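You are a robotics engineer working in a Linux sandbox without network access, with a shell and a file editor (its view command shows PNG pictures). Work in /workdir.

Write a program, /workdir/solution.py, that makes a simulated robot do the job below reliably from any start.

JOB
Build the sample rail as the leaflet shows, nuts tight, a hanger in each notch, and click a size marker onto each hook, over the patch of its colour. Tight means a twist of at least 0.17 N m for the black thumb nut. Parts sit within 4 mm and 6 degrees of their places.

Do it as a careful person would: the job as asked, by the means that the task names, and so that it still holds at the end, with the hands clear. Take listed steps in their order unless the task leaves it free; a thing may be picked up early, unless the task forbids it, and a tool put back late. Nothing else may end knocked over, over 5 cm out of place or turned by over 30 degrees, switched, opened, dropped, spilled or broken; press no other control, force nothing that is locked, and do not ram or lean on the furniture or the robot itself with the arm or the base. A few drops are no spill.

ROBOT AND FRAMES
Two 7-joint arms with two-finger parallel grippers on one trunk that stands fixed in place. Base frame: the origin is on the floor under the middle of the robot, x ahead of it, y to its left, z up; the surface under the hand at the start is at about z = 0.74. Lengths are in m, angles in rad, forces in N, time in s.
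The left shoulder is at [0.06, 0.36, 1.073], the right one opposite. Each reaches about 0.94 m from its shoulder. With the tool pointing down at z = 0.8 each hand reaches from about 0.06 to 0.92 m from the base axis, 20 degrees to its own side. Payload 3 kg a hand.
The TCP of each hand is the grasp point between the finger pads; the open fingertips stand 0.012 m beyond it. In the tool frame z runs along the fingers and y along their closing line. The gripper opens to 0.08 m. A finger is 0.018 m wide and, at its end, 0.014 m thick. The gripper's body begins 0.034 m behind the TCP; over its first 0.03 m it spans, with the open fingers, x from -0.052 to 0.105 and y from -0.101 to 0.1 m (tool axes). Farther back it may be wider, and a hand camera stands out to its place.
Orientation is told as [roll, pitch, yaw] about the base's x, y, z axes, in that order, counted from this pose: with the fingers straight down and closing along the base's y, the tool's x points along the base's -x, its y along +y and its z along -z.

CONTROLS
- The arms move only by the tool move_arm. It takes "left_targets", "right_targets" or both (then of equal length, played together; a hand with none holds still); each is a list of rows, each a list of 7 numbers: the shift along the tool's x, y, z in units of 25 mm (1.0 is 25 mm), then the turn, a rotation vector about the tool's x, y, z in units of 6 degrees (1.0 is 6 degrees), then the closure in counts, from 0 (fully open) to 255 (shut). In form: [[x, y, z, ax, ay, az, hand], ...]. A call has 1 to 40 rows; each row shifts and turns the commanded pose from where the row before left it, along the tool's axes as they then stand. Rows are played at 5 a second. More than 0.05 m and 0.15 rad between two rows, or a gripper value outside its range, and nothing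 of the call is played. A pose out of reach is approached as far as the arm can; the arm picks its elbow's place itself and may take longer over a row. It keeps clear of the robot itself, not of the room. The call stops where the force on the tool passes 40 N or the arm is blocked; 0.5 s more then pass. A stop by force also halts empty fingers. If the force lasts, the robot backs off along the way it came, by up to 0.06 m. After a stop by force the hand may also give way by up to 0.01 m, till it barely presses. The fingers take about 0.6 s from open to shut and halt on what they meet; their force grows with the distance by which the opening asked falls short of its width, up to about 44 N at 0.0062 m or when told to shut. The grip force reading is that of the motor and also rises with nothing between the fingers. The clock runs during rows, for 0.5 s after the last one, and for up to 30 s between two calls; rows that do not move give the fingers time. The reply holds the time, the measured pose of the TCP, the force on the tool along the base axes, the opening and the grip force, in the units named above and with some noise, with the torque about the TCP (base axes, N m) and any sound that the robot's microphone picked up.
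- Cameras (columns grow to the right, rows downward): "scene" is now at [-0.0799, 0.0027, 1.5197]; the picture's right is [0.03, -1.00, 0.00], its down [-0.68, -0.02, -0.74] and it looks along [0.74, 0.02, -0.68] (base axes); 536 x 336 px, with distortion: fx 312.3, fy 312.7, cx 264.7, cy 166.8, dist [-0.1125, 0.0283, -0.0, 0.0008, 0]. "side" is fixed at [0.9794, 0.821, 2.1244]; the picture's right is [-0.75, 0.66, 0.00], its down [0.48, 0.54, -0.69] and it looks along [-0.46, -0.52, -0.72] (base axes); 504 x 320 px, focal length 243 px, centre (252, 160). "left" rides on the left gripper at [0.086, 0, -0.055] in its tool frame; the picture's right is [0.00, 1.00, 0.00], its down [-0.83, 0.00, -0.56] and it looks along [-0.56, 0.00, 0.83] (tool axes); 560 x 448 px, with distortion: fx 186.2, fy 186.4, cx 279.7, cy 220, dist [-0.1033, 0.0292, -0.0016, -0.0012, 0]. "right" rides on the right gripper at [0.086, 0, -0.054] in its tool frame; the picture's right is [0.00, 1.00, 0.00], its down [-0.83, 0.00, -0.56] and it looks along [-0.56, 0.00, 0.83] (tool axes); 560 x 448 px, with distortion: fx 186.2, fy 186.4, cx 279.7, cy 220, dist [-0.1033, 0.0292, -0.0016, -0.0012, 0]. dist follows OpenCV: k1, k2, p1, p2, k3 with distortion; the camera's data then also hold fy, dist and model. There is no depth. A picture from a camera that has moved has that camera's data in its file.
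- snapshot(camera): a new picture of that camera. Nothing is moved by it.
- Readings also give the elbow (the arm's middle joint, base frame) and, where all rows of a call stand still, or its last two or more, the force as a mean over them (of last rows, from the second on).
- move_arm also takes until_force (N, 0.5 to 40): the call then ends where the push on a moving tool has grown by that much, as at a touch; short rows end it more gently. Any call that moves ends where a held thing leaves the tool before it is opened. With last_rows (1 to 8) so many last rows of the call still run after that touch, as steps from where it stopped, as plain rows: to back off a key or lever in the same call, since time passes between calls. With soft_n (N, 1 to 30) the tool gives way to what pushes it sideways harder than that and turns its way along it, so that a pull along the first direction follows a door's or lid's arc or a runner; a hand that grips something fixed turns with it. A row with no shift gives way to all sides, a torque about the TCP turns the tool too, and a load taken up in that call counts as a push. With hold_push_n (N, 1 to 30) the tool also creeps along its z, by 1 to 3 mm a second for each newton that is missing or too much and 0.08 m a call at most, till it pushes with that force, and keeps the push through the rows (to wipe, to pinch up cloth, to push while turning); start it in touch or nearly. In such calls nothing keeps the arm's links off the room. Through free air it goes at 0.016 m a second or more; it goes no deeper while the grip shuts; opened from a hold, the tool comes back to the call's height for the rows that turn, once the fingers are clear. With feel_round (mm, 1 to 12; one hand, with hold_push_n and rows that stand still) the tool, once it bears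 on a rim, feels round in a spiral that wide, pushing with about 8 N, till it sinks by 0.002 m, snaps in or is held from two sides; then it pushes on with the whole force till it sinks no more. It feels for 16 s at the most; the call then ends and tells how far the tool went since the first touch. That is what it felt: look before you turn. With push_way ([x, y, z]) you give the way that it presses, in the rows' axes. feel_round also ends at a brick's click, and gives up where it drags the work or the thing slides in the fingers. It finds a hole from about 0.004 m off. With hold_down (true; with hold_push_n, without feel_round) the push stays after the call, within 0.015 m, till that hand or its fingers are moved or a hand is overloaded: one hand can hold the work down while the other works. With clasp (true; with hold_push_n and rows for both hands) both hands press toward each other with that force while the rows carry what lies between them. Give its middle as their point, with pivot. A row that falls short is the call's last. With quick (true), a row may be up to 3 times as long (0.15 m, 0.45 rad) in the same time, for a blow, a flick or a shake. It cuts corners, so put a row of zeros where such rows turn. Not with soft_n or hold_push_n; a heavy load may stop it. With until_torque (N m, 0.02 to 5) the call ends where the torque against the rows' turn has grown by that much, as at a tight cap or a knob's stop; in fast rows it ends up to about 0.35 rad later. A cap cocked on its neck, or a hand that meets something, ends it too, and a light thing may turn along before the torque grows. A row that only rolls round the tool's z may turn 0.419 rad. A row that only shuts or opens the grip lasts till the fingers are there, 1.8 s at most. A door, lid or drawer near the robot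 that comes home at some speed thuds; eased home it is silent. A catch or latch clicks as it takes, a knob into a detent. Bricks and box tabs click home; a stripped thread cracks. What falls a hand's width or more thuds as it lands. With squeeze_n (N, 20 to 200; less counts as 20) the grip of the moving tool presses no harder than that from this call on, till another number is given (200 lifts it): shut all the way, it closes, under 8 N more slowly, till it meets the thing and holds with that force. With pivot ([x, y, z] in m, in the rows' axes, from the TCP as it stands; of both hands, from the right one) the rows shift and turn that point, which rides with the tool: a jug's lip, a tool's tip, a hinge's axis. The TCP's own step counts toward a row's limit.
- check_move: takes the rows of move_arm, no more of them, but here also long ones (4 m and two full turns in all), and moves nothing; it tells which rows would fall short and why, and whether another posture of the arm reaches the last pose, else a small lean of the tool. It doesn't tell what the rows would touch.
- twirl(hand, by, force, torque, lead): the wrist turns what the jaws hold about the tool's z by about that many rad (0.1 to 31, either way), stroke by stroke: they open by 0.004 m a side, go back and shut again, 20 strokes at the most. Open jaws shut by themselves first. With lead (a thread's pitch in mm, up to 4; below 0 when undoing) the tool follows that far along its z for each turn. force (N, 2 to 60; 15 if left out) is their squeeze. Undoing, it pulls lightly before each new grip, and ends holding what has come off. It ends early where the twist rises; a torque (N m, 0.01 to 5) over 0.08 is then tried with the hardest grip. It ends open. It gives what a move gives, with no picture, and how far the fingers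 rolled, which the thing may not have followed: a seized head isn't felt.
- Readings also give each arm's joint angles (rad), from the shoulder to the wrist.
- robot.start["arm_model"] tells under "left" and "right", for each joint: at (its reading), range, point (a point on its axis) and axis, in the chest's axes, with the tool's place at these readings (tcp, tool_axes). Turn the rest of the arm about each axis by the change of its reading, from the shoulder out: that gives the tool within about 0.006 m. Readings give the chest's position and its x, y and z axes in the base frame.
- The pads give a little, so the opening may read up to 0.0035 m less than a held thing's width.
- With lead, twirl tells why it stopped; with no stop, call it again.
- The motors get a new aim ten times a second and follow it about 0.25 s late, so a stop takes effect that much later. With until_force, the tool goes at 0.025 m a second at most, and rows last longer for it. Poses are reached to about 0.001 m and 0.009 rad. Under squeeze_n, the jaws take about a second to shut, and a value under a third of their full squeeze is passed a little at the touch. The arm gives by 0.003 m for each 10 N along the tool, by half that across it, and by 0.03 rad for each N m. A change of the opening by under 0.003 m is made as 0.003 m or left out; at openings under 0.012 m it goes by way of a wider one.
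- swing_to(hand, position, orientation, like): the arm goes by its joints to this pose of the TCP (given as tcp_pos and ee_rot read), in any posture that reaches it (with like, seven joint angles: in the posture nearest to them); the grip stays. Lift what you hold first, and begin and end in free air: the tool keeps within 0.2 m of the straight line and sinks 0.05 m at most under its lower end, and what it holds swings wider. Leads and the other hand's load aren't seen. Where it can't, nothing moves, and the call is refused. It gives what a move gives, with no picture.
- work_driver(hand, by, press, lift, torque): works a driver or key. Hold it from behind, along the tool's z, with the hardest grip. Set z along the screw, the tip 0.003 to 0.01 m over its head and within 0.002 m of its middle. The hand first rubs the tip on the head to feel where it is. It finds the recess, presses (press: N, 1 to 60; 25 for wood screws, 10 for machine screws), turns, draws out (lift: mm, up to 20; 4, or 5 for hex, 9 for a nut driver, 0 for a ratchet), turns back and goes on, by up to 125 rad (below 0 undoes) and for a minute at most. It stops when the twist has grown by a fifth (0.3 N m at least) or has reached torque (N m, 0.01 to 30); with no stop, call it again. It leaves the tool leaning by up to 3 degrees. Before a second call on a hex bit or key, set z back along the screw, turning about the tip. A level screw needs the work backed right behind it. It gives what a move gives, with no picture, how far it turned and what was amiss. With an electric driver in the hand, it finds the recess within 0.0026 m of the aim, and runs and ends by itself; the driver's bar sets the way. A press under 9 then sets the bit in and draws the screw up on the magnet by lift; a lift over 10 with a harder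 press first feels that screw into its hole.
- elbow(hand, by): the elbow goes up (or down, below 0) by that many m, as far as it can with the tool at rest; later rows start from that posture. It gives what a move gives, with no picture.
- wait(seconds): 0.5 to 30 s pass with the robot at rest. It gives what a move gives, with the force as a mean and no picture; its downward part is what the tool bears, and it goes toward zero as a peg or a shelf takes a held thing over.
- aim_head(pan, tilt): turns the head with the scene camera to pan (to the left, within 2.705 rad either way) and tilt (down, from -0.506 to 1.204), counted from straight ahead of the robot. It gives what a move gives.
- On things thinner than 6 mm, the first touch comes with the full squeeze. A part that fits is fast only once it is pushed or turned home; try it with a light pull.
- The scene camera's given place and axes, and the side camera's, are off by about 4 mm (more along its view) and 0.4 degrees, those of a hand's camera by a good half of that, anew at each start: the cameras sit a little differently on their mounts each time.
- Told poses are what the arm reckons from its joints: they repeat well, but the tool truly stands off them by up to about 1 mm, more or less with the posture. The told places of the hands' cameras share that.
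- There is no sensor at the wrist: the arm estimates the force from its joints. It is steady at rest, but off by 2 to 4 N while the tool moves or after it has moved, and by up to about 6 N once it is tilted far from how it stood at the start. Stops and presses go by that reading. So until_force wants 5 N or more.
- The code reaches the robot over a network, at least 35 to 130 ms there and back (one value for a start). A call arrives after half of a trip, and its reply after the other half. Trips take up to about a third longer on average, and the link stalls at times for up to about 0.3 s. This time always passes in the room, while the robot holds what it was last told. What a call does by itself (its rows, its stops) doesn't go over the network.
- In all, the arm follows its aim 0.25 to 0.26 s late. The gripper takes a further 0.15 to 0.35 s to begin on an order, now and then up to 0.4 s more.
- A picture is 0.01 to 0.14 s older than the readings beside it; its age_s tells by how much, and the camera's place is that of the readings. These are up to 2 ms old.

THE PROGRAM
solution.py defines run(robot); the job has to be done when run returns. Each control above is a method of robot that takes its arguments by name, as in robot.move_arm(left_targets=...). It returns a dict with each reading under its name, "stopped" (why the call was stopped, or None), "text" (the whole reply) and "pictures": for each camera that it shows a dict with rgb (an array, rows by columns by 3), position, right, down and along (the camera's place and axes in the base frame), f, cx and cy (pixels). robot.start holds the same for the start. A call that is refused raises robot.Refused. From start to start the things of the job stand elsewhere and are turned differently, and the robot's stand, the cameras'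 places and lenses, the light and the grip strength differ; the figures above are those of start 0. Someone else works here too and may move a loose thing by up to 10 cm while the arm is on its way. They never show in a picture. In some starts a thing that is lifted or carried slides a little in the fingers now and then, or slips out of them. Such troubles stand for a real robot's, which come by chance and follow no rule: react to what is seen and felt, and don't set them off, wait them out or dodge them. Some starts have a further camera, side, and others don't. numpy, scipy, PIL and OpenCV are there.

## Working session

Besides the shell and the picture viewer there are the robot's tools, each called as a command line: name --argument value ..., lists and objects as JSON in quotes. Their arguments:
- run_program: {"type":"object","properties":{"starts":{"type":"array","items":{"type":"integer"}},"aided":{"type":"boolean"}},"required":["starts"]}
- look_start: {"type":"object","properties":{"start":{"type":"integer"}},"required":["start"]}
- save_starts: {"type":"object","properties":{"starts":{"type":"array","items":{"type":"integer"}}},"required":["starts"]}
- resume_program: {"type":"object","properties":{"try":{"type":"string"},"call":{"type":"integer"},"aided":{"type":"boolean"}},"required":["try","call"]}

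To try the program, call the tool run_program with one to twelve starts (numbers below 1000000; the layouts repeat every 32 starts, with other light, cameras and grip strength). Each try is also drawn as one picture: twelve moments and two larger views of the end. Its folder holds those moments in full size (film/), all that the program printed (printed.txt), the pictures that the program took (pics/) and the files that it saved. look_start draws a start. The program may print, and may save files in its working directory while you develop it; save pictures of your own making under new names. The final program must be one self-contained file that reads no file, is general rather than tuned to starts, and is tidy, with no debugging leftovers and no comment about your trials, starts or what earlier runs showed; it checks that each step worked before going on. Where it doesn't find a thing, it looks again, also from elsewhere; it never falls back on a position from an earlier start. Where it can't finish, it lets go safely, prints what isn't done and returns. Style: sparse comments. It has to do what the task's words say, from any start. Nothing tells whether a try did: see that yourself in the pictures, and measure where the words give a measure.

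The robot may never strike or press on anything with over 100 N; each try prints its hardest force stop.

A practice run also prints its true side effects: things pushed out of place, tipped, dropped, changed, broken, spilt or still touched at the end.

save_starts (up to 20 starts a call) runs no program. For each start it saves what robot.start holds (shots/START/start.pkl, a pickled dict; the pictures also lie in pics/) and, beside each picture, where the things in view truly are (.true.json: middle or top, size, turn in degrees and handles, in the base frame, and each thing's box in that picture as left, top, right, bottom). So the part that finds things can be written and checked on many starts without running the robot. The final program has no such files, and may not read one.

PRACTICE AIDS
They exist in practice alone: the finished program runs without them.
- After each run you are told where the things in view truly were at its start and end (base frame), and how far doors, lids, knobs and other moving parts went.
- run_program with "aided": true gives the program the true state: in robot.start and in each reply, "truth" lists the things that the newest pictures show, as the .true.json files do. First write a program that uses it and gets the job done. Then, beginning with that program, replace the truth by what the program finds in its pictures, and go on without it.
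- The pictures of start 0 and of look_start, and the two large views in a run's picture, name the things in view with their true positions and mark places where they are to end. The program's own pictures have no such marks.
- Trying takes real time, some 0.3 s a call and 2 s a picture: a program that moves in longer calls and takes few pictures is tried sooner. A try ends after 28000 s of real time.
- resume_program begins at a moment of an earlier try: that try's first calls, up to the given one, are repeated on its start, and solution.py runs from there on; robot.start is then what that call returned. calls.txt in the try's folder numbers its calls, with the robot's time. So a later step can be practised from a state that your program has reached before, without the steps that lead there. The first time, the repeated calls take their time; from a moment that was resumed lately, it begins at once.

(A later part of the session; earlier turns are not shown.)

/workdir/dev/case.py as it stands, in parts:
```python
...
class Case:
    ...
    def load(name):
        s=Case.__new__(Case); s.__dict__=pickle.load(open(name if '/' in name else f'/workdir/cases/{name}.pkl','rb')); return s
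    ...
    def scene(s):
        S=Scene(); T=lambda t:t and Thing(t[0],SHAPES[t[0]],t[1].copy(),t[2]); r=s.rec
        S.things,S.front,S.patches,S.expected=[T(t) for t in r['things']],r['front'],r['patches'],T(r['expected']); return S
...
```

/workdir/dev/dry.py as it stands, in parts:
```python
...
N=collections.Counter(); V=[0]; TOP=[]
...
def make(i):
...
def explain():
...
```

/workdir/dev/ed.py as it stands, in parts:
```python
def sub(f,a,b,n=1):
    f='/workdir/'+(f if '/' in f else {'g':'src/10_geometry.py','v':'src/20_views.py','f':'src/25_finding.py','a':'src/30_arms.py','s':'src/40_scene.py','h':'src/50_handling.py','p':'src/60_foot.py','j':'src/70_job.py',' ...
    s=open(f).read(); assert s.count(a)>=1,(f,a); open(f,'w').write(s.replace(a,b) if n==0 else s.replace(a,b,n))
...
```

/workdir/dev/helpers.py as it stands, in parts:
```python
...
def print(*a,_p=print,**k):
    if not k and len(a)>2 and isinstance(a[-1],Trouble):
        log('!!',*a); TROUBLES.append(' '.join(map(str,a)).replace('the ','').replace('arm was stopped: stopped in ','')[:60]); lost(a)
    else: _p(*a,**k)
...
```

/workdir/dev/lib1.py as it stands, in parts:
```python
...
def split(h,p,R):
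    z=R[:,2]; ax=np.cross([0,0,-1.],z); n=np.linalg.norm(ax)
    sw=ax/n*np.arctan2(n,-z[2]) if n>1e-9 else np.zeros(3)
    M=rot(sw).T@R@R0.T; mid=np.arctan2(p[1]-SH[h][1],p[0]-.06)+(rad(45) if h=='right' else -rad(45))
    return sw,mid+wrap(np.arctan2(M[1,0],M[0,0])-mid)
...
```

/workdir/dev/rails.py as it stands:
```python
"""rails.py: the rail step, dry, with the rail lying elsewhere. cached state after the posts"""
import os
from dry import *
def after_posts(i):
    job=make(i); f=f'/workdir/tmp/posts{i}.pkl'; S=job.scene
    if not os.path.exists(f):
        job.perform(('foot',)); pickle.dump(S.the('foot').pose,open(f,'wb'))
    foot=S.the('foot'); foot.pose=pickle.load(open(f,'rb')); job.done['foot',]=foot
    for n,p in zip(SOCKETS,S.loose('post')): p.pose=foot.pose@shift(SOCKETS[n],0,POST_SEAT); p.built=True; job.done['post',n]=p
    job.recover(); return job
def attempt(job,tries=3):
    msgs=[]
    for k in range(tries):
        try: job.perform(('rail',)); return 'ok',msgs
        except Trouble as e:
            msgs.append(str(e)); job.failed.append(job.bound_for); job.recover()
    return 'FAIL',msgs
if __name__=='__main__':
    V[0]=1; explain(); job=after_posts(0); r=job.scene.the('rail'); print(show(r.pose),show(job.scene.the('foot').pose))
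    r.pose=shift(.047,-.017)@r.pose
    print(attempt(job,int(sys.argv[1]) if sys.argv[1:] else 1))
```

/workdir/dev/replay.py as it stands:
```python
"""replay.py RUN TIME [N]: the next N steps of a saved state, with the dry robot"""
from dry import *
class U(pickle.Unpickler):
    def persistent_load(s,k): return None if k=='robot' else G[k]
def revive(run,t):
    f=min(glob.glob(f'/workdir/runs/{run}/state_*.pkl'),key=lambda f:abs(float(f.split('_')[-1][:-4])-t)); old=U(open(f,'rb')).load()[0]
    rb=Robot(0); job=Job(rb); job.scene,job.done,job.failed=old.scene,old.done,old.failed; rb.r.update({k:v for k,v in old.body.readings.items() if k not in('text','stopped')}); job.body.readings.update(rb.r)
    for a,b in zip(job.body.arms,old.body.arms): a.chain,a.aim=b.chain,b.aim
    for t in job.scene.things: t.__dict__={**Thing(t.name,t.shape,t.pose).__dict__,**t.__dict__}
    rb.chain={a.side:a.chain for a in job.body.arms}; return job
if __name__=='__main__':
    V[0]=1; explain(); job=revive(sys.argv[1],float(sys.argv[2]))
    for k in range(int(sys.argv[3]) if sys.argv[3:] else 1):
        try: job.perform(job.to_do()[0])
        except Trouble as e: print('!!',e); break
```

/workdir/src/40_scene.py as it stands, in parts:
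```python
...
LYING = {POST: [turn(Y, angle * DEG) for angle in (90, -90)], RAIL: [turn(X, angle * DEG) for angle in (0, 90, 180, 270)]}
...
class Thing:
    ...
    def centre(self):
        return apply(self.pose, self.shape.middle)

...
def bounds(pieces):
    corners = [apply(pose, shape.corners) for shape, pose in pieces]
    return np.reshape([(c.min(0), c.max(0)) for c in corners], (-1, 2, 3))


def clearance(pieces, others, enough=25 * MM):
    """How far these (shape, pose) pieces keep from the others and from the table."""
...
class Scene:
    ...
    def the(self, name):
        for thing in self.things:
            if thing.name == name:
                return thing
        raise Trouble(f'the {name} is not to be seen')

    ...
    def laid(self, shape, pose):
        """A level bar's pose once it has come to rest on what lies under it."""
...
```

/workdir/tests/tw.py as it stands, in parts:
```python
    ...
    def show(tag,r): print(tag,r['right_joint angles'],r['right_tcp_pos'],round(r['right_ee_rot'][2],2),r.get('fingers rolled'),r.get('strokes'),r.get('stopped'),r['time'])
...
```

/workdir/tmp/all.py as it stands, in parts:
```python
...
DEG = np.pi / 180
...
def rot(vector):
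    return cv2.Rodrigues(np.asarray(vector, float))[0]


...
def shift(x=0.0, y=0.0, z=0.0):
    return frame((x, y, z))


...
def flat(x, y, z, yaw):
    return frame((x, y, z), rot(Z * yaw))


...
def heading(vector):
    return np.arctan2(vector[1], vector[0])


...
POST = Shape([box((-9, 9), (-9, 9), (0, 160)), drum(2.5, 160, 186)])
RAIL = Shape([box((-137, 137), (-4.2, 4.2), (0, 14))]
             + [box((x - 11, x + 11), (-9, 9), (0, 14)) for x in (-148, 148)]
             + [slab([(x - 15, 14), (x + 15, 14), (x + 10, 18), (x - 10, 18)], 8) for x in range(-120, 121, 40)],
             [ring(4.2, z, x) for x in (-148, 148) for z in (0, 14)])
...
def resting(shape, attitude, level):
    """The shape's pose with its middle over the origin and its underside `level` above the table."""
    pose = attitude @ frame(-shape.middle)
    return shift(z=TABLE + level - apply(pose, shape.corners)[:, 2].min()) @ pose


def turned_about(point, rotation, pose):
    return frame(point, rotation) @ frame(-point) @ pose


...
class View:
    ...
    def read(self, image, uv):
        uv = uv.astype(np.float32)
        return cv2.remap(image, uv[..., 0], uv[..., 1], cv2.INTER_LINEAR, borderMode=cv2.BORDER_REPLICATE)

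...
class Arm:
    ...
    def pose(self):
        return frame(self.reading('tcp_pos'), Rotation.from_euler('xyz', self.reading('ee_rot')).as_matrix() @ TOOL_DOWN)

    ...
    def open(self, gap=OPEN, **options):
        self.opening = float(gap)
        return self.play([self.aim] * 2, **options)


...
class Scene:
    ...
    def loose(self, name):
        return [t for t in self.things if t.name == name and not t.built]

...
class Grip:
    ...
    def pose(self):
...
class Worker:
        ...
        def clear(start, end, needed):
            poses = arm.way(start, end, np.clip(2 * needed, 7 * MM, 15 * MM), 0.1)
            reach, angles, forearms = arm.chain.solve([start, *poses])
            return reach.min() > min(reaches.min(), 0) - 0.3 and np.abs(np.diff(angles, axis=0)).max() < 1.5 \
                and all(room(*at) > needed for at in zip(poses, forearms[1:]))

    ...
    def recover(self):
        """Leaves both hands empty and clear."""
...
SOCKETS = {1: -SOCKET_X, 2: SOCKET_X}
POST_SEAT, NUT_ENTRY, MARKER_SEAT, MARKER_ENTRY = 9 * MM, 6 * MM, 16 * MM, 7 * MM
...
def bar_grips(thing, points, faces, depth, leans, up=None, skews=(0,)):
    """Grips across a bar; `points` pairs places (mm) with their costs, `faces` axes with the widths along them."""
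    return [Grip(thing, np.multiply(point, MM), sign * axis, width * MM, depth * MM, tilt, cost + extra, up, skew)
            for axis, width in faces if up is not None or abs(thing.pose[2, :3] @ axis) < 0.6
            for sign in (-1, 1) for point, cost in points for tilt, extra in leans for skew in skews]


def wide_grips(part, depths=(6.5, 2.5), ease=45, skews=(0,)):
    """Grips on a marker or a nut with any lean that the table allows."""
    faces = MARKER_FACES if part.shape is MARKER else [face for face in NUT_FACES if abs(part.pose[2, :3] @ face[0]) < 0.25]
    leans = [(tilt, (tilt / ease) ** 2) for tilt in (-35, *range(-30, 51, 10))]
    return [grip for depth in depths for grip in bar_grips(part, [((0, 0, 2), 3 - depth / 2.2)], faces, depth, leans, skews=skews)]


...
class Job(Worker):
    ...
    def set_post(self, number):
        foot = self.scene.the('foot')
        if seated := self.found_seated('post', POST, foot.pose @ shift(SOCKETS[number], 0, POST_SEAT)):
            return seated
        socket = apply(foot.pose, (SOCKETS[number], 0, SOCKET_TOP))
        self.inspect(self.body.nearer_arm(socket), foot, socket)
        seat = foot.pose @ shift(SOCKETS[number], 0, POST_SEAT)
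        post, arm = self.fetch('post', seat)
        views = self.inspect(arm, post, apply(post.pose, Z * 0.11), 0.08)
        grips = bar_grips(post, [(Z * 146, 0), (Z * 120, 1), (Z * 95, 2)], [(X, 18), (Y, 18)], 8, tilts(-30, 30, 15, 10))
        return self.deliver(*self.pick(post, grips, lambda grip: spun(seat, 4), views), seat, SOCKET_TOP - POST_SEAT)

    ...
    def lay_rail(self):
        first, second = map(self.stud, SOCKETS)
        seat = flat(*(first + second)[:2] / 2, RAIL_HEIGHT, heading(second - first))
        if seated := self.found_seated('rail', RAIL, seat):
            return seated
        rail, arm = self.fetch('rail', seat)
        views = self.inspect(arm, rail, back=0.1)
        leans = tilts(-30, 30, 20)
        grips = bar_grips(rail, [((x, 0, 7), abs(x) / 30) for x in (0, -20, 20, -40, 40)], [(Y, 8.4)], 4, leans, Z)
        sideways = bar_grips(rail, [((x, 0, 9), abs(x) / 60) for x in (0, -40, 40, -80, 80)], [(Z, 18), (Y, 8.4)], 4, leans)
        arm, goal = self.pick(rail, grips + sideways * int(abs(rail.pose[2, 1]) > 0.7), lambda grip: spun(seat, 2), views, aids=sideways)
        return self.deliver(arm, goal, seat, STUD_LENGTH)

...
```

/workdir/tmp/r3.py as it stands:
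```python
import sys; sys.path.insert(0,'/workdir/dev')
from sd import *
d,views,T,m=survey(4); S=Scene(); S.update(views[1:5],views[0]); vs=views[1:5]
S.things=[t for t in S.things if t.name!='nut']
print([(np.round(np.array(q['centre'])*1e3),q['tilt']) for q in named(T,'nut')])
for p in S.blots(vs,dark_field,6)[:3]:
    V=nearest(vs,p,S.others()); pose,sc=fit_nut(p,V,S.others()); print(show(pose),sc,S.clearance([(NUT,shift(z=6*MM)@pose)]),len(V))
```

```bash
cd /workdir && sed -n 1,135p src/40_scene.py; cat >> dev/rails.py <<'E'
def sample(i,k,name='rail'):
    job=after_posts(i); S=job.scene; r=S.the('rail'); rng=np.random.default_rng(1000*i+k); p0=r.pose; O=[(t.shape,t.pose) for t in S.things if t is not r]
    while True:
        a=rng.uniform(0,7); d=rng.uniform(.03,.1); att=LYING[RAIL][rng.choice([0,1,3])]
        p=S.laid(RAIL,flat(*(r.centre[:2]+d*np.r_[np.cos(a),np.sin(a)]),0,heading(p0[:3,0])+rng.normal()*4*DEG)@resting(RAIL,att,0))
        if clearance([(RAIL,shift(z=.001)@p)],O)>-.0005 and bounds([(RAIL,p)])[0,0,0]>S.front-.03: r.pose=p; return job
E
python - <<'E'
s=open('/workdir/dev/rails.py').read()
a=s.index("if __name__"); b=s.index("def sample")
s=s[:a]+s[b:]+'''if __name__=='__main__':
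    V[0]='v' in sys.argv
    if V[0]: explain()
    for a in sys.argv[1:]:
        if a=='v': continue
        if a=='608': job=after_posts(0); r=job.scene.the('rail'); r.pose=shift(.047,-.017)@r.pose
        else: job=sample(*map(int,a.split('.')))
        r=job.scene.the('rail'); where=show(r.pose); t0=time.process_time(); N.clear(); res=attempt(job,3)
        print(a,where,res,dict(N),f'cpu{time.process_time()-t0:.0f}',flush=True)
'''
open('/workdir/dev/rails.py','w').write(s)
E
cd dev; export OMP_NUM_THREADS=1 OPENBLAS_NUM_THREADS=1; for i in $(seq 0 2 31); do echo $i.0 $i.1 $i.2 $i.3; done | timeout 560 xargs -P2 -L1 python rails.py > ../tmp/rails0.txt 2>&1; cut -c1-200 ../tmp/rails0.txt | grep -v "('ok', \[\])"; wc -l ../tmp/rails0.txt
```

```text
# ---------------------------------------------------------------- the scene

LYING = {POST: [turn(Y, angle * DEG) for angle in (90, -90)], RAIL: [turn(X, angle * DEG) for angle in (0, 90, 180, 270)]}
FIT_NEEDED = 0.42
PARTS = dict(post=2, rail=1, nut=2, hanger=6, **dict.fromkeys(COLOURS, 1))


class Thing:
    def __init__(self, name, shape, pose, built=False):
        self.name, self.shape, self.pose, self.built = name, shape, pose, built
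        self.certainty, self.home = 1.0, pose

    @property
    def centre(self):
        return apply(self.pose, self.shape.middle)

    @property
    def stands(self):
        return self.pose[2, 2] > 0.95 and self.centre[2] < TABLE + 0.08

    @property
    def toppled(self):
        """Its pose when turned about its middle to rest on the nearest side."""
        pose = self.pose @ turn(Z, heading(self.pose[2]) * (self.shape is NUT))
        up = max([*pose[:3, :3].T, *-pose[:3, :3].T], key=lambda axis: axis[2])
        return turned_about(self.centre, aligning(up, Z), self.pose)

    def away(self, points):
        """How far points lie outside the rectangle that the thing covers."""
        return (np.abs(apply(inv(self.pose), points) - self.shape.middle) - self.shape.half)[..., :2].max(-1)


def bounds(pieces):
    corners = [apply(pose, shape.corners) for shape, pose in pieces]
    return np.reshape([(c.min(0), c.max(0)) for c in corners], (-1, 2, 3))


def clearance(pieces, others, enough=25 * MM):
    """How far these (shape, pose) pieces keep from the others and from the table."""
    own, theirs = bounds(pieces), bounds(others)
    least = min(enough, own[:, 0, 2].min() - TABLE)
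    apart = np.maximum(own[:, None, 0] - theirs[:, 1], theirs[:, 0] - own[:, None, 1]).max(2)
    for i, j in np.argwhere(apart < least):
        (shape, pose), (other, place) = pieces[i], others[j]
        between = inv(place) @ pose
        least = min(other.least_gap(apply(between, shape.points), least),
                    shape.least_gap(apply(inv(between), other.points), least))
    return least


class Scene:
    """What is known to be on the table. `expected` is the part that is being built, as it is to sit."""

    def __init__(self):
        self.things, self.front, self.patches, self.expected = [], None, None, None
        self.grid = Grid((0.45, -0.72), (1.1, 0.72), 3 * MM)

    def loose(self, name):
        return [t for t in self.things if t.name == name and not t.built]

    def lacks(self, name):
        return PARTS[name] - sum(t.name == name for t in self.things)

    def the(self, name):
        for thing in self.things:
            if thing.name == name:
                return thing
        raise Trouble(f'the {name} is not to be seen')

    @property
    def surface(self):
        """The cells between the table's front edge and the things at its back."""
        cells = self.grid.at(TABLE)
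        behind = (cells[..., 0] > self.the('leaflet').pose[0, 3] - 20 * MM) & (cells[..., 1] > self.the('leaflet').pose[1, 3] - 0.22)
        return (cells[..., 0] > self.front + 8 * MM) & ~behind

    @property
    def slots(self):
        return [self.the('rack').pose @ shift(0, k * HANGER_PITCH, BOARD_TOP + HANGER_DROP) for k in np.arange(6) - 2.5]

    def others(self, *skip):
        return [(t.shape, t.pose) for t in self.things if t not in skip]

    def support(self, points):
        """The height above the table of what lies under each point."""
        return np.max([level * (self.the(name).away(points) < 0)
                       for name, level in (('board', BOARD_TOP), ('rack', BOARD_TOP), ('foot', PLATE_TOP))], axis=0)

    def elbow_room(self, point):
        """How far a place lies from everything tall."""
        tall = np.concatenate([apply(t.pose, t.shape.points[::9]) for t in self.things])
        return np.linalg.norm((tall[tall[:, 2] > TABLE + 0.06] - point)[:, :2], axis=1).min()

    def ground(self, point):
        return np.r_[point[:2], TABLE + self.support(point)]

    def laid(self, shape, pose):
        """A level bar's pose once it has come to rest on what lies under it."""
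        centre, along, points = apply(pose, shape.solids[0].mean(0)), pose[:3, shape.half.argmax()], apply(pose, shape.points[::2])
        levels, slopes = np.arange(2, 41, 2) * MM, np.linspace(-0.4, 0.4, 161)
        columns = points[:, None] * (1, 1, 0) + Z * (TABLE + levels[:, None] - 1 * MM)
        filled = [t.shape.gap(apply(inv(t.pose), columns)) < 0 for t in map(self.the, ('board', 'rack', 'pegs', 'foot'))]
        ground = TABLE + (levels * np.any(filled, axis=0)).max(1)
        lifts = (ground - points[:, 2] - np.outer(slopes, (points - centre) @ along)).max(1)
        best = np.argmin(lifts + 3 * MM * np.abs(slopes))
        return shift(z=lifts[best]) @ turned_about(centre, rot(np.cross(along, Z) * slopes[best]), pose)

    def note(self, name, shape, pose, score, needed=FIT_NEEDED):
        """Adds a thing if its fit is good and its place is not taken."""
        if score <= needed or clearance([(shape, shift(z=6 * MM) @ pose)], self.others()) < -4.5 * MM \
                or any(t.shape is shape and distance(t.pose, pose) < 10 * MM for t in self.things):
            return False
        self.things.append(Thing(name, shape, pose))
        return True

    def update(self, views, overview):
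        """Finds all things anew but those that are built, which stay with the foot."""
        known = {t.name: t.pose for t in self.things}
        lay = {name: self.loose(name) for name in PARTS}
        built, self.things = [t for t in self.things if t.built], []
        self.find_fixtures(views, overview, known)
        moved = self.the('foot').pose @ inv(known.get('foot', np.eye(4)))
        for thing in built:
            thing.pose = moved @ thing.pose
        self.things += built
        if self.expected:
            self.find_at_seat(self.expected, moved @ self.expected.pose, views)
        self.find_hangers(views)
        for name, shape in (('post', POST), ('rail', RAIL)):
            for _ in range(self.lacks(name)):
                self.find_bar(name, shape, views, lay[name])
        for colour in filter(self.lacks, COLOURS):
            self.find_marker(colour, views, lay[colour])
10.1 [ 729.4 -251.   749. ] [90.   0.  -1.1] ('FAIL', ['no grip on the rail will do', 'no grip on the rail will do', 'no grip on the rail will do']) {} cpu16
8.3 [ 730.7 -160.6  749. ] [-90.    0.    3.9] ('FAIL', ['no grip on the rail will do', 'no grip on the rail will do', 'no grip on the rail will do']) {} cpu18
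10.2 [ 680.8 -269.4  749. ] [-90.   0.  -1.] ('FAIL', ['no grip on the rail will do', 'no grip on the rail will do', 'no grip on the rail will do']) {} cpu18
26.0 [ 760.9 -217.5  749. ] [-90.    0.   -3.4] ('FAIL', ['no grip on the rail will do', 'no grip on the rail will do', 'no grip on the rail will do']) {} cpu19
28.3 [ 837.1 -253.2  750.3] [90.   0.3  1.7] ('FAIL', ['no grip on the rail will do', 'no grip on the rail will do', 'no grip on the rail will do']) {} cpu17
30.1 [ 681.2 -159.2  749. ] [-90.    0.   -0.4] ('FAIL', ['no grip on the rail will do', 'no grip on the rail will do', 'no grip on the rail will do']) {} cpu16
64 ../tmp/rails0.txt
```

```bash
cd /workdir && cat dev/helpers.py | cut -c1-240; cat tests/all.py tests/r3.py; grep -n "class Body" -A45 src/30_arms.py; cat dev/ed.py; grep -n "def resting" -A6 src/*.py
```

```text
import pickle,glob,time,traceback,os,warnings; warnings.simplefilter('ignore')
TRUTHS=open('truths.pkl','wb'); LOG=open('log.txt','w',buffering=1); J=[None]; CALLS=[0]; PICS=[0]; G=globals()
def log(*a): print(f'{J[0].body.readings["time"]:.0f}#{CALLS[0]}p{PICS[0]}',*a,file=LOG)
def fmt(T): return '%s %s'%(np.round(T[:3,3]*1e3,1).tolist(),np.round(Rotation.from_matrix(T[:3,:3]).as_euler('xyz',degrees=True),1).tolist())
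def ftool(a,T):
    l,s=a.lean_and_spin(T); return f'{a.side[0]}{np.round(T[:3,3]*1e3).astype(int).tolist()} lean{np.round(l[:2]/DEG).astype(int).tolist()} spin{s/DEG:.0f}'
KEY=dict(rail='notched',hanger='small')
def cmp(t,pose=None):
    pose=t.pose if pose is None else pose; c=apply(pose,t.shape.middle)
    me=f'y{heading(pose[:3,0])/DEG:.1f} t{np.arccos(np.clip(pose[2,2],-1,1))/DEG:.1f}'
    T=[q for q in J[0].body.readings.get('truth',[]) if KEY.get(t.name,t.name) in q['name']]
    if not T: return f'{t.name} {np.round(c*1e3,1).tolist()} {me}'
    q=min(T,key=lambda q:np.linalg.norm(c-q['centre']))
    return f"{t.name} {np.round(c*1e3).astype(int).tolist()} err{np.round((c-q['centre'])*1e3,1).tolist()} {me} /y{q['yaw']:.0f} t{q['tilt']}"
def wrapm(cls,name):
    def deco(f):
        old=getattr(cls,name); setattr(cls,name,lambda self,*a,**k:f(old,self,*a,**k))
    return deco
@wrapm(Body,'call')
def _(old,self,name,**k):
    r=old(self,name,**k); CALLS[0]+=1; PICS[0]+=name=='snapshot'
    if name=='snapshot' and 'truth' in r: pickle.dump((CALLS[0],PICS[0],k['camera'],r['truth']),TRUTHS); TRUTHS.flush()
    if name=='elbow': log('  elbow',k,r['stopped'])
    if name=='swing_to': log('  swing',k['hand'],r[k['hand']+'_joint angles'])
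    odd=[l[:170] for l in r['text'].split('\n') if l.startswith(('heard','stopped')) or 'out of reach' in l]
    if name=='twirl':
        TW.append((r['fingers rolled'],r['strokes'],r[k['hand']+'_joint angles'][6]))
        if r['stopped']: log('  twirl',round(sum(t[0] for t in TW),1),''.join(str(t[1]) for t in TW),'q7',min(t[2] for t in TW),max(t[2] for t in TW),r['stopped'],np.round(r[k['hand']+'_tcp_pos'],4)); TW.clear()
    elif k.get('feel_round'): log(name,[l for l in r['text'].split('\n') if not l.startswith(('chest','head','left_j','right_j','left_e','right_e'))],r['stopped'])
    elif odd: log('  ',odd,[r[h+'_ft_force'] for h in('left','right') if h+'_targets' in k])
    return r
CASES=open('cases.pkl','wb')
@wrapm(Arm,'look')
def _(old,self):
    v=old(self); v.tag=(PICS[0],self.side,self.gap); return v
def record(kind,S,views,**k):
    p=lambda t:t and (t.name,t.pose,t.built)
    pickle.dump(dict(k,kind=kind,time=J[0].body.readings['time'],pics=[v.tag for v in views],last=PICS[0],things=[p(t) for t in S.things],front=S.front,patches=S.patches,expected=p(S.expected),
        cams={a.side:(a.mount,a.lens) for a in J[0].body.arms}),CASES); CASES.flush()
DEPTH=[0]
for nm in('refit','refine'):
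    @wrapm(Scene,nm)
    def _(old,self,t,v,*a,nm=nm):
        if not DEPTH[0] and t in self.things: record(nm,self,v,index=self.things.index(t),args=a)
        DEPTH[0]+=1
        try: s=old(self,t,v,*a)
        finally: DEPTH[0]-=1
        if not DEPTH[0]: log(' ',nm,len(v),f's{s:.2f}',f'c{t.certainty:.1f}'*(t.name in COLOURS)+str(NUTS)*(t.name=='nut' and nm=='refit' and not t.built),cmp(t))
        return s
@wrapm(Scene,'update')
def _(old,self,*a):
    record('survey',self,a[0]); DEPTH[0]+=1
    try: old(self,*a)
    finally: DEPTH[0]-=1
    log('survey',round(self.front,3),*[f'{t.name[:4]}{np.round(t.centre*1e3).astype(int).tolist()}' for t in self.things if not t.built and t.name!='clutter'])
@wrapm(Worker,'check_hold')
def _(old,self,arm):
    h=arm.hold; v=old(self,arm); d=arm.hold@inv(h); m=arm.held.shape.middle
    log('  hold',np.round(GAIN,2),f'gap{arm.gap*1e3:.1f} d{np.round((apply(arm.hold,arm.grip.point)-apply(h,arm.grip.point))*1e3,1).tolist()}{np.round(rotvec(d)/DEG,1).tolist()}',cmp(arm.held,v.tool@arm.hold),'| before',cmp(arm.held,v.tool@
@wrapm(Worker,'pick')
def _(old,self,t,*a,**k):
    t0=time.process_time(); arm,goal=old(self,t,*a,**k); g=arm.grip; log('  picked',g.axis.round(1),(g.point*1e3).round(),f'tilt{g.tilt/DEG:.0f}','->',ftool(arm,goal@inv(arm.hold)),f'cpu{time.process_time()-t0:.1f}'); return arm,goal
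@wrapm(Worker,'hold_out')
def _(old,self,t,*a):
    t0=time.process_time(); log('  handover',t.name,fmt(t.pose)); h=old(self,t,*a); log('  held out',ftool(h,h.pose),fmt(t.pose),f'cpu{time.process_time()-t0:.1f}'); return h
@wrapm(Job,'straighten')
def _(old,self,n):
    r=old(self,n); log('  straighten',n,r,np.round(apply(inv(self.scene.the('foot').pose),self.done['nut',n].centre)*1e3,1)); return r
@wrapm(Job,'nudge')
def _(old,self,arm,p,y,o,g):
    log('  nudge',np.round(p*1e3,1),round(y/DEG),g); old(self,arm,p,y,o,g)
@wrapm(Worker,'grasp')
def _(old,self,arm,*a):
    old(self,arm,*a); log('  grasp',f'gap{arm.gap*1e3:.1f}',arm.reading('gripper_force'),ftool(arm,arm.pose))
@wrapm(Worker,'insert')
def _(old,self,arm,goal,e):
    r=old(self,arm,goal,e); log('  insert',np.round((r-goal)[:2,3]*1e3,1),np.round((arm.pose@arm.hold-goal)[:3,3]*1e3,1),arm.reading('ft_force'),arm.reading('wrist_torque')); return r
@wrapm(Job,'press')
def _(old,self,arm,tool,f):
    old(self,arm,tool,f); log('  press',f,np.round((arm.pose-tool)[:3,3]*1e3,1),arm.reading('ft_force'),self.body.heard)
@wrapm(Floorplan,'plan')
def _(old,self,p):
    m,f=old(self,p); log(' plan',round(f,1),[(int(e),round(d*1e3),round(a/DEG)) for e,d,a in m]); return m,f
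class Pk(pickle.Pickler):
    def persistent_id(s,o):
        if o is J[0].body.robot: return 'robot'
        if isinstance(o,(Shape,type)): return next((k for k,v in G.items() if v is o),None)
@wrapm(Job,'perform')
def _(old,self,step):
    if step==('review',) and any(v is None for v in self.done.values()):
        if all(self.done['nut',n] for n in SOCKETS): [self.straighten(n) for n in(1,2,1,2)]
        r=self.done['rail',]; arm=self.body.nearer_arm(r.centre); self.inspect(arm,r,back=.08)
        [self.square_up(arm,n) for n in range(6) if self.done['marker',n]]
        self.done[step]=None; return
    if not WANT(step): self.done[step]=None; return
    self.body.call('wait',seconds=0.5); self.body.readings.pop('pictures',None)
    with open(f'state_{self.body.readings["time"]:.1f}.pkl','wb') as f: Pk(f).dump((self,CALLS[0]))
    log('==',*step,f'cpu{time.process_time():.0f}',[round(float(a.reading('joint angles')[2]),1) for a in self.body.arms])
    BEFORE(self,step); old(self,step)
def BEFORE(job,step): pass
def skip(step):
    job=J[0]; log('!! SKIP',*step); TROUBLES.append(f'SKIP {step}')
    if step[0] in('foot','post','rail'): raise Fatal()
    job.done[step]=None
    if step[0]=='nut': job.done['tight nut',step[1]]=None
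    if step[0]=='hanger': job.done['marker',step[1]]=None
class Fatal(Exception): pass
FAILS=collections.Counter()
def print(*a,_p=print,**k):
    if not k and len(a)>2 and isinstance(a[-1],Trouble):
        log('!!',*a); TROUBLES.append(' '.join(map(str,a)).replace('the ','').replace('arm was stopped: stopped in ','')[:60]); lost(a)
    else: _p(*a,**k)
TROUBLES=[]; TW=[]
def lost(a):
    b=J[0].body; arm=next((x for x in b.arms if x.held),None)
    if arm and ('left the tool' in str(a[-1]) or arm.gap<1e-3):
        b.call('wait',seconds=1.5); b.snapshot('scene'); n=KEY.get(arm.held.name,arm.held.name)
        log('  DROP',arm.held.name,'from',fmt(arm.held.pose),'at',fmt(arm.pose@arm.hold),'truth',[(np.round(np.array(q['centre'])*1e3).astype(int).tolist(),q['yaw'],q['tilt']) for q in b.readings.get('truth',[]) if n in q['name'] and (n!='s
    FAILS[a[:-2]]+=2 if 'to be seen' in str(a[-1]) or 'no grip' in str(a[-1]) else 1
    if FAILS[a[:-2]]>=GIVE_UP[0]: skip(a[:-2])
GIVE_UP=[5]
def judge(job):
    T={}
    def gather():
        for q in job.body.readings.get('truth',[]): T[q['name'],*np.round(np.array(q['centre'])/0.004).tolist()]=q
    job.body.snapshot('scene'); gather()
    for a in job.body.arms: a.look(); gather()
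    T=list(T.values())
    if not T: return
    pickle.dump(T,open('end_truth.pkl','wb'))
    get=lambda n:[q for q in T if n in q['name']]
    r=(get('notched') or get('foot'))[0]; f=get('foot')[0]
    yaw=f['yaw']*DEG; back=inv(flat(*f['centre'][:2],0,yaw)); loc=lambda q:apply(back,q['centre'])*1e3
    bad=[]; worst=dict(pos=0,ang=0)
    def chk(name,cands,want,ang,zt=4):
        if not cands:
            if not any(t.name==name and t.built for t in job.scene.things): bad.append(name+' unseen')
            return
        q=min(cands,key=lambda q:np.linalg.norm(loc(q)-want)); e=loc(q)-want
        a=abs(wrap(q['yaw']-f['yaw']-ang[0],ang[1])) if ang else 0; t=min(q['tilt'],180-q['tilt']) if 'nut' in name else q['tilt']
        log('  judge',name,e.round(1),round(a),t)
        if np.linalg.norm(e)>4 or abs(e[2])>zt or a>5 or t>5: bad.append(f'{name}{e.round(0).tolist()}a{a:.0f}t{t}')
        else: worst['pos']=max(worst['pos'],round(np.linalg.norm(e),1)); worst['ang']=max(worst['ang'],round(a),t)
    for x in(-148,148): chk('post',get('post'),(x,0,842),(0,90)); chk('nut',get('nut'),(x,0,929),None,0.9)
    chk('rail',get('notched'),(0,0,918),(0,180))
    for k,c in enumerate(COLOURS):
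        chk(f'hanger{k}',get('small'),(NOTCHES[k]*1e3,0,872),(90,360)); chk(c,get(c),(NOTCHES[k]*1e3,0,940),(90,180))
    print('JUDGE',bad[:2] or 'OK',*worst.values(),len(TROUBLES))
def resumed(robot):
    for f in glob.glob(f'/workdir/runs/*/state_{robot.start["time"]:.1f}.pkl'):
        u=pickle.Unpickler(open(f,'rb')); u.persistent_load=lambda k:robot if k=='robot' else G[k]; job,n=u.load()
        if all(np.allclose(job.body.readings[k],robot.start[k],atol=6e-4) for k in('left_tcp_pos','right_tcp_pos')): CALLS[0]=n; patch(job); return job
def patch(job):
    for a in job.body.arms: a.__dict__.setdefault('opening',.08*(1-a.__dict__.get('closure',0)/255))
    S=job.scene; S.__dict__.setdefault('expected',None)
    if S.things and not any(t.name=='pegs' for t in S.things): S.things.append(Thing('pegs',PEGS,S.the('rack').pose))
RESURVEY=[0]; FORCE={}; COUNT=[None]; RNG=[]
@wrapm(Worker,'take')
def _(old,self,arm,g,*a):
    if not RNG: RNG.append(np.random.default_rng(int(abs(self.scene.the('foot').home[1,3])*1e6)))
    kind='marker' if g.thing.shape is MARKER else g.thing.name; step=self.to_do()[0]; COUNT[0]=None
    old(self,arm,g,*a)
    if not FAILS[step] and RNG[0].random()<FORCE.get(kind,0): COUNT[0]=int(RNG[0].integers(1,24))
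@wrapm(Arm,'play')
def _(old,self,poses,**k):
    if COUNT[0] is None or not self.held or k: return old(self,poses,**k)
    if COUNT[0]>=len(poses): COUNT[0]-=len(poses); return old(self,poses)
    n,COUNT[0]=COUNT[0],None; call=Body.call
    def dropping(b,name,**kw):
        for r in kw[self.side+'_targets'][n:]: r[6]=int(255*(1-(self.grip.width+.012)/.08))
        return call(b,name,**kw)
    Body.call=dropping
    try: old(self,(poses+poses[-1:]*3)[:n+4])
    finally: Body.call=call
    self.opening=0.0; old(self,[self.aim]*2); log('  forced'); return 'forced: left the tool'
def WANT(step): return True
def run(robot):
    J[0]=job=resumed(robot) or Job(robot)
    try:
        if job.scene.things and not RESURVEY[0]: job.survey=lambda:job.__dict__.pop('survey')
        try: job.build()
        except Fatal: pass
        if job.to_do(): print('Not done:',job.to_do()[:1])
        job.recover(); log('end',f'cpu{time.process_time():.0f}'); judge(job)
    except Exception: log(traceback.format_exc()); print(traceback.format_exc()[-600:])
@wrapm(Worker,'drag')
def _(old,self,t):
    mv=Arm.move
    def spy(arm,*a,**k):
        p=arm.pose; r=mv(arm,*a,**k)
        if 'until_force' in k or 'hold_push_n' in k: log('  tow',ftool(arm,p),'asked',np.round((a[0]-p)[:3,3]*1e3),'went',np.round((arm.pose-p)[:3,3]*1e3),arm.reading('ft_force'))
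        return r
    Arm.move=spy; t0=time.process_time()
    try: old(self,t)
    finally: Arm.move=mv
    log('  towed',f'cpu{time.process_time()-t0:.0f}')
GIVE_UP[0]=11
GIVE_UP[0]=6
168:class Body:
169-    """The robot with its latest readings."""
170-
171-    def __init__(self, robot):
172-        self.robot, self.readings = robot, dict(robot.start)
173-        self.arms = [Arm(self, 'left'), Arm(self, 'right')]
174-        self.heard = ''
175-
176-    def call(self, name, **arguments):
177-        try:
178-            reply = getattr(self.robot, name)(**arguments)
179-        except self.robot.Refused as refusal:
180-            raise Trouble(f'{name} was refused: {refusal}') from refusal
181-        self.readings.update(reply)
182-        self.heard += ''.join(line for line in reply['text'].splitlines() if line.startswith('heard'))
183-        return reply
184-
185-    def snapshot(self, camera):
186-        return self.call('snapshot', camera=camera)['pictures'][camera]
187-
188-    def nearer_arm(self, point):
189-        return min(self.arms, key=lambda arm: arm.range_to(point))
def sub(f,a,b,n=1):
    f='/workdir/'+(f if '/' in f else {'g':'src/10_geometry.py','v':'src/20_views.py','f':'src/25_finding.py','a':'src/30_arms.py','s':'src/40_scene.py','h':'src/50_handling.py','p':'src/60_foot.py','j':'src/70_job.py','d':'dev/helpers.py'}[f])
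    s=open(f).read(); assert s.count(a)>=1,(f,a); open(f,'w').write(s.replace(a,b) if n==0 else s.replace(a,b,n))
def between(f,a,z,b):
    """replaces from the start of a up to (not including) z"""
    g='/workdir/'+(f if '/' in f else {'g':'src/10_geometry.py','v':'src/20_views.py','f':'src/25_finding.py','a':'src/30_arms.py','s':'src/40_scene.py','h':'src/50_handling.py','p':'src/60_foot.py','j':'src/70_job.py','d':'dev/helpers.py'}[f])
    s=open(g).read(); i=s.index(a); k=s.index(z,i+len(a)) if z else len(s); open(g,'w').write(s[:i]+b+s[k:])
src/10_geometry.py:250:def resting(shape, attitude, level):
src/10_geometry.py-251-    """The shape's pose with its middle over the origin and its underside `level` above the table."""
src/10_geometry.py-252-    pose = attitude @ frame(-shape.middle)
src/10_geometry.py-253-    return shift(z=TABLE + level - apply(pose, shape.corners)[:, 2].min()) @ pose
src/10_geometry.py-254-
src/10_geometry.py-255-
src/10_geometry.py-256-def turned_about(point, rotation, pose):
```

```bash
cd /workdir/dev && cat > e.py <<'E'
from ed import *
sub('j','''def wide_grips(part,''','''def ledge_grips(bar, points, faces, depth, leans):
    """Grips on a lying bar, with shallow ones for when it lies against a ledge."""
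    shallow = [(point, cost + 5) for point, cost in points]
    return bar_grips(bar, points, faces, depth, leans) + bar_grips(bar, shallow, faces, -0.5, leans)


def wide_grips(part,''')
sub('j',"grips = bar_grips(post, [(Z * 146","grips = ledge_grips(post, [(Z * 146")
sub('j',"sideways = bar_grips(rail,","sideways = ledge_grips(rail,")
E
python e.py; cat > posts.py <<'E'
"""posts.py L.K: a post step, dry, with a post lying elsewhere"""
from rails import *
def psample(i,k):
    job=make(i); S=job.scene; f=f'/workdir/tmp/posts{i}.pkl'; foot=S.the('foot'); foot.pose=pickle.load(open(f,'rb')); job.done['foot',]=foot
    rng=np.random.default_rng(1000*i+k); a,r=S.loose('post')[::rng.choice([-1,1])]
    a.pose=foot.pose@shift(SOCKETS[1],0,POST_SEAT); a.built=True; job.done['post',1]=a; job.recover(); O=[(t.shape,t.pose) for t in S.things if t is not r]; p0=r.pose
    while True:
        a=rng.uniform(0,7); d=rng.uniform(.03,.1+.2*(k%2))
        p=S.laid(POST,turned_about(r.centre+d*np.r_[np.cos(a),np.sin(a),0],rot(Z*rng.normal()*(4+60*(k%2))*DEG),shift(d*np.cos(a),d*np.sin(a))@p0))
        b=bounds([(POST,p)])[0]
        if clearance([(POST,shift(z=.001)@p)],O)>-.0005 and b[0,0]>S.front-.03 and b[1,0]<.95 and b[0,1]>-.5: r.pose=p; return job,r
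if __name__=='__main__':
    V[0]='v' in sys.argv
    if V[0]: explain()
    for a in sys.argv[1:]:
        if a=='v': continue
        job,r=psample(*map(int,a.split('.'))); where=np.round(r.centre*1e3),round(heading(r.pose[:3,2])/DEG); t0=time.process_time(); N.clear(); res=attempt(job,2,('post',2))
        print(a,where,res,dict(N),f'cpu{time.process_time()-t0:.0f}',flush=True)
E
sed -i "s/def attempt(job,tries=3):/def attempt(job,tries=3,step=('rail',)):/; s/try: job.perform(('rail',)); return/try: job.perform(step); return/" rails.py
export OMP_NUM_THREADS=1 OPENBLAS_NUM_THREADS=1; python rails.py 608 10.1 8.3 10.2 26.0 28.3 30.1 | cut -c1-200;  for i in $(seq 0 2 31); do echo $i.0 $i.1 $i.2 $i.3 $i.4 $i.5; done | timeout 450 xargs -P2 -L1 python posts.py > ../tmp/posts0.txt 2>&1; cut -c1-200 ../tmp/posts0.txt | grep -v "('ok', \[\])"; wc -l ../tmp/posts0.txt
```

```text
608 [ 778.2 -145.   749. ] [90.  0. -1.] ('ok', []) {'rail': 1} cpu4
10.1 [ 729.4 -251.   749. ] [90.   0.  -1.1] ('ok', []) {'rail': 1} cpu4
8.3 [ 730.7 -160.6  749. ] [-90.    0.    3.9] ('ok', []) {'rail': 1} cpu5
10.2 [ 680.8 -269.4  749. ] [-90.   0.  -1.] ('ok', []) {'rail': 1} cpu5
26.0 [ 760.9 -217.5  749. ] [-90.    0.   -3.4] ('ok', []) {'rail': 1} cpu4
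28.3 [ 837.1 -253.2  750.3] [90.   0.3  1.7] ('ok', []) {'rail': 1} cpu3
30.1 [ 681.2 -159.2  749. ] [-90.    0.   -0.4] ('ok', []) {'rail': 1} cpu4
2.3 (array([ 785., -137.,  773.]), -16) ('FAIL', ['no grip on the post will do', 'no grip on the post will do']) {} cpu3
0.4 (array([ 744., -212.,  765.]), 1) ('FAIL', ['no grip on the post will do', 'no grip on the post will do']) {} cpu4
2.5 (array([811.,  29., 755.]), 54) ('FAIL', ['no grip on the post will do', 'no grip on the post will do']) {} cpu3
0.5 (array([ 837., -248.,  760.]), -35) ('FAIL', ['no grip on the post will do', 'no grip on the post will do']) {} cpu4
4.0 (array([ 745., -395.,  766.]), 3) ('ok', ['there is no clear way for the right arm']) {'post': 2} cpu10
6.5 (array([866., -59., 749.]), -30) ('FAIL', ['no grip on the post will do', 'no grip on the post will do']) {} cpu4
8.0 (array([ 649., -223.,  765.]), -1) ('FAIL', ['no grip on the post will do', 'no grip on the post will do']) {} cpu5
4.4 (array([ 740., -350.,  765.]), 8) ('ok', ['there is no clear way for the right arm']) {'post': 2} cpu12
8.1 (array([ 748., -232.,  765.]), 10) ('FAIL', ['no grip on the post will do', 'no grip on the post will do']) {} cpu4
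8.3 (array([791., -27., 754.]), 18) ('FAIL', ['no grip on the post will do', 'no grip on the post will do']) {} cpu4
10.2 (array([ 701., -330.,  765.]), 0) ('FAIL', ['no grip on the post will do', 'no grip on the post will do']) {} cpu4
10.4 (array([ 685., -279.,  765.]), -5) ('FAIL', ['no grip on the post will do', 'no grip on the post will do']) {} cpu5
14.3 (array([ 751., -189.,  753.]), 104) ('FAIL', ['no grip on the post will do', 'no grip on the post will do']) {} cpu5
18.0 (array([ 727., -177.,  763.]), -4) ('FAIL', ['no grip on the post will do', 'no grip on the post will do']) {} cpu5
22.1 (array([809.,  27., 749.]), -48) ('FAIL', ['no grip on the post will do', 'no grip on the post will do']) {} cpu3
22.4 (array([662., -69., 765.]), -1) ('FAIL', ['no grip on the post will do', 'no grip on the post will do']) {} cpu4
24.4 (array([ 684., -227.,  758.]), -7) ('FAIL', ['no grip on the post will do', 'no grip on the post will do']) {} cpu4
28.0 (array([ 698., -326.,  765.]), -2) ('FAIL', ['no grip on the post will do', 'no grip on the post will do']) {} cpu3
26.3 (array([ 831., -138.,  749.]), -4) ('FAIL', ['no grip on the post will do', 'no grip on the post will do']) {} cpu4
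96 ../tmp/posts0.txt
```

```bash
cd /workdir/dev; export OMP_NUM_THREADS=1 OPENBLAS_NUM_THREADS=1; (echo v 2.3 0.4 2.5 0.5 4.0 6.5 8.0 8.1 8.3; echo v 10.2 10.4 14.3 18.0 22.1 22.4 24.4 28.0 26.3) | xargs -P2 -L1 sh -c 'python posts.py "$@" > ../tmp/pv_$2.txt 2>&1' _ ; cat ../tmp/pv_2.3.txt ../tmp/pv_10.2.txt | grep -v "^==\| why" | uniq | sed "s/np.float64//; s/'pick /'/g; s/'//g; s/no grip on the post will do//g" | cut -c1-260
```

```text
   {(left, reach): 84, (right, reach): 36, (right, goal reach): 35, (right, goal tight): 6, (right, other): 2, (right, hits, foot): 5, best: (-0.8)}
2.3 (array([ 785., -137.,  773.]), -16) (FAIL, [, ]) {} cpu5
   {(left, reach): 84, (right, reach): 16, (right, other): 32, (right, goal reach): 36}
0.4 (array([ 744., -212.,  765.]), 1) (FAIL, [, ]) {} cpu7
   {(left, reach): 84, (right, reach): 79, (right, goal reach): 5}
2.5 (array([811.,  29., 755.]), 54) (FAIL, [, ]) {} cpu4
   {(left, reach): 84, (right, reach): 46, (right, goal reach): 24, (right, hits, nut): 14, best: (-2.6)}
0.5 (array([ 837., -248.,  760.]), -35) (FAIL, [, ]) {} cpu5
  picked post [0. 1. 0.] tilt10 r[798, -392, 801] lean[-1, 10] spin3 -> r[608, 137, 895] lean[10, -74] spin8 cpu2.4
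 route post r[798, -392, 801] lean[-1, 10] spin3 -> r[608, 137, 945] lean[10, -74] spin8
    0.95 up room0.50 jump0.0 tool25 fore25;    0.95 across room-0.15 jump5.8 tool-8 fore25;    0.95 down room0.05 jump0.0 tool20 fore25;
    1.04 up room0.25 jump0.1 tool25 fore25;    1.04 across room-0.26 jump0.2 tool12 fore25;    1.04 down room-0.26 jump0.8 tool20 fore25;
    1.13 up room0.23 jump0.1 tool25 fore25;    1.13 across room-0.03 jump0.1 tool25 fore25;    1.13 down room-0.28 jump6.2 tool20 fore25;
  carry top806
  picked post [-0. -1. -0.] tilt-10 r[798, -392, 801] lean[-1, 10] spin183 -> r[608, 137, 895] lean[10, -74] spin188 cpu0.8
  carry top1071
4.0 (array([ 745., -395.,  766.]), 3) (ok, [there is no clear way for the right arm]) {post: 2} cpu13
   {(left, reach): 84, (right, reach): 84}
6.5 (array([866., -59., 749.]), -30) (FAIL, [, ]) {} cpu4
   {(left, reach): 72, (left, hits, rail): 12, best: (-0.9), (right, hits, rail): 78, (right, hits, post): 6}
8.0 (array([ 649., -223.,  765.]), -1) (FAIL, [, ]) {} cpu6
   {(left, reach): 84, (right, reach): 50, (right, hits, rail): 34, best: (-1.9)}
8.1 (array([ 748., -232.,  765.]), 10) (FAIL, [, ]) {} cpu4
   {(left, reach): 72, (left, goal reach): 12, (right, reach): 84}
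8.3 (array([791., -27., 754.]), 18) (FAIL, [, ]) {} cpu5
   {(left, reach): 84, (right, reach): 26, (right, hits, rail): 58, best: (-3.1)}
10.2 (array([ 701., -330.,  765.]), 0) (FAIL, [, ]) {} cpu5
   {(left, reach): 84, (right, hits, rail): 54, best: (-3.4), (right, reach): 26, (right, hits, post): 4}
10.4 (array([ 685., -279.,  765.]), -5) (FAIL, [, ]) {} cpu5
   {(left, reach): 83, (left, hits, post): 1, best: (-3.2), (right, reach): 65, (right, hits, post): 5, (right, goal reach): 11, (right, hits, rail): 2, (right, goal tight): 1}
14.3 (array([ 751., -189.,  753.]), 104) (FAIL, [, ]) {} cpu6
   {(left, reach): 80, (left, hits, post): 4, best: (-2.4), (right, reach): 42, (right, hits, rail): 34, (right, hits, post): 8}
18.0 (array([ 727., -177.,  763.]), -4) (FAIL, [, ]) {} cpu5
   {(left, reach): 84, (right, reach): 84}
22.1 (array([809.,  27., 749.]), -48) (FAIL, [, ]) {} cpu3
   {(left, reach): 62, (left, hits, post): 20, best: (-3.8), (left, hits, rail): 2, (right, reach): 20, (right, hits, rail): 40, (right, hits, post): 24}
22.4 (array([662., -69., 765.]), -1) (FAIL, [, ]) {} cpu5
   {(left, reach): 80, (left, hits, post): 4, best: (-3.7), (right, hits, rail): 48, (right, reach): 22, (right, hits, post): 14}
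24.4 (array([ 684., -227.,  758.]), -7) (FAIL, [, ]) {} cpu5
   {(left, reach): 84, (right, reach): 42, (right, hits, rail): 42, best: (-4.0)}
28.0 (array([ 698., -326.,  765.]), -2) (FAIL, [, ]) {} cpu4
   {(left, reach): 84, (right, reach): 84}
26.3 (array([ 831., -138.,  749.]), -4) (FAIL, [, ]) {} cpu4
```

```bash
cd /workdir; grep -n "class Trouble" -A14 src/*.py | cut -d- -f3- | head -30; grep -n "draw_out\|no grip" -r src dev/*.py tests/*.py | cut -c1-140; cat dev/fallen.py | cut -c1-260
```

```text
src/10_geometry.py:22:class Trouble(Exception):
    """A step did not work."""


class Missing(Trouble):
    def __init__(self, thing):
        super().__init__(f'the {thing.name} is not where it should be')
        self.thing = thing


@contextlib.contextmanager
def imagined(subject, **state):
    """Lets plans be tried as if an arm or a thing were in another state."""
    real = {name: getattr(subject, name) for name in state}
    vars(subject).update(state)
src/50_handling.py:354:            self.draw_out(thing, aids, views)
src/50_handling.py:356:        raise Trouble(f'no grip on the {thing.name} will do')
src/50_handling.py:419:    def draw_out(self, hanger, grips, views):
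src/50_handling.py:420:        """Lays a fallen hanger down in the open, or drags it that way if no grip reaches it."""
src/50_handling.py:458:        """Draws a flat hanger that no grip reaches toward open space, if there is a way."""
src/70_job.py:187:            raise Trouble('no grip on the foot will do')
dev/dry.py:141:            if 'no grip' in str(e): why(s,t,grips,goals,also)
dev/helpers.py:119:    FAILS[a[:-2]]+=2 if 'to be seen' in str(a[-1]) or 'no grip' in str(a[-1]) else 1
"""fallen.py [v] [i...|a:b]: real fallen hangers from saved states, dry"""
from replay import *
import os
F='/workdir/cases/fallen.pkl'
if not os.path.exists(F):
    out=[]
    for d in sorted(glob.glob('/workdir/runs/0[23]*')):
        seen=[]
        for f in sorted(glob.glob(d+'/state_*.pkl'),key=lambda f:float(f.split('_')[-1][:-4])):
            try: j=U(open(f,'rb')).load()[0]
            except Exception as e: break
            for k,t in enumerate(j.scene.things):
                if t.name=='hanger' and not t.built and t.centre[2]<.785 and all(np.linalg.norm(t.centre-c)>.02 for c in seen) and j.done.get(('rail',)):
                    seen.append(t.centre); out.append((d.split('/')[-1],float(f.split('_')[-1][:-4]),k))
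    pickle.dump(out,open(F,'wb'))
C=pickle.load(open(F,'rb'))
def case(i):
    run,t,k=C[i]; job=revive(run,t); S=job.scene; h=S.things[k]; job.failed=[]; S.__dict__.setdefault('expected',None)
    if not any(t.name=='pegs' for t in S.things): S.things.append(Thing('pegs',PEGS,S.the('rack').pose))
    S.things=[t for t in S.things if t is h or t.name!='hanger' or t.built or t.stands]; job.done={s:p for s,p in job.done.items() if p or s[0]!='hanger'}
    job.fetch=lambda *a:(h,job.body.nearer_arm(h.centre)); job.found_seated=lambda *a:None
    for a in job.body.arms: job.park(a)
    return job,h
def picks(n):
    A=[a for a in sys.argv[1:] if a!='v']
    return [i for a in A for i in (range(n)[slice(*[int(x) if x else None for x in a.split(':')])] if ':' in a else [int(a)])]
if __name__=='__main__':
  V[0]='v' in sys.argv; explain() if V[0] else 0
  for i in picks(len(C)):
    job,h=case(i); t0=time.process_time(); G0=[]; old=job.grasp
    d=f'{C[i][0][-3:]} n{sum(t.built for t in job.scene.things if t.name=="hanger")} {np.round((h.centre-job.done["rail",].centre*[1,1,0])*1e3)} yaw{heading(h.pose[:3,0])/DEG:.0f} tilt{np.arccos(h.pose[2,2])/DEG:.0f}'
    job.grasp=lambda arm,g,*a:(G0.append(f'{arm.side[0]}{np.round(g.point[::2]*1e3)}t{g.tilt/DEG:.0f}s{getattr(g,"skew",0)/DEG:.0f}'),old(arm,g,*a))
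    for k in range(4):
        c=h.centre
        try: job.perform(next(s for s in job.to_do() if s[0]=='hanger')); r='ok'; break
        except Trouble as e:
            r=f'!! {e}'
            if np.linalg.norm(h.centre-c)<.005 or any(a.held for a in job.body.arms): break
            G0.append(f'drag{np.round((h.centre-c)[:2]*1e3)}'); job.recover()
    print(i,d,r,*G0,f'cpu{time.process_time()-t0:.0f}',LOG[:1] or '',flush=True); LOG.clear()
```

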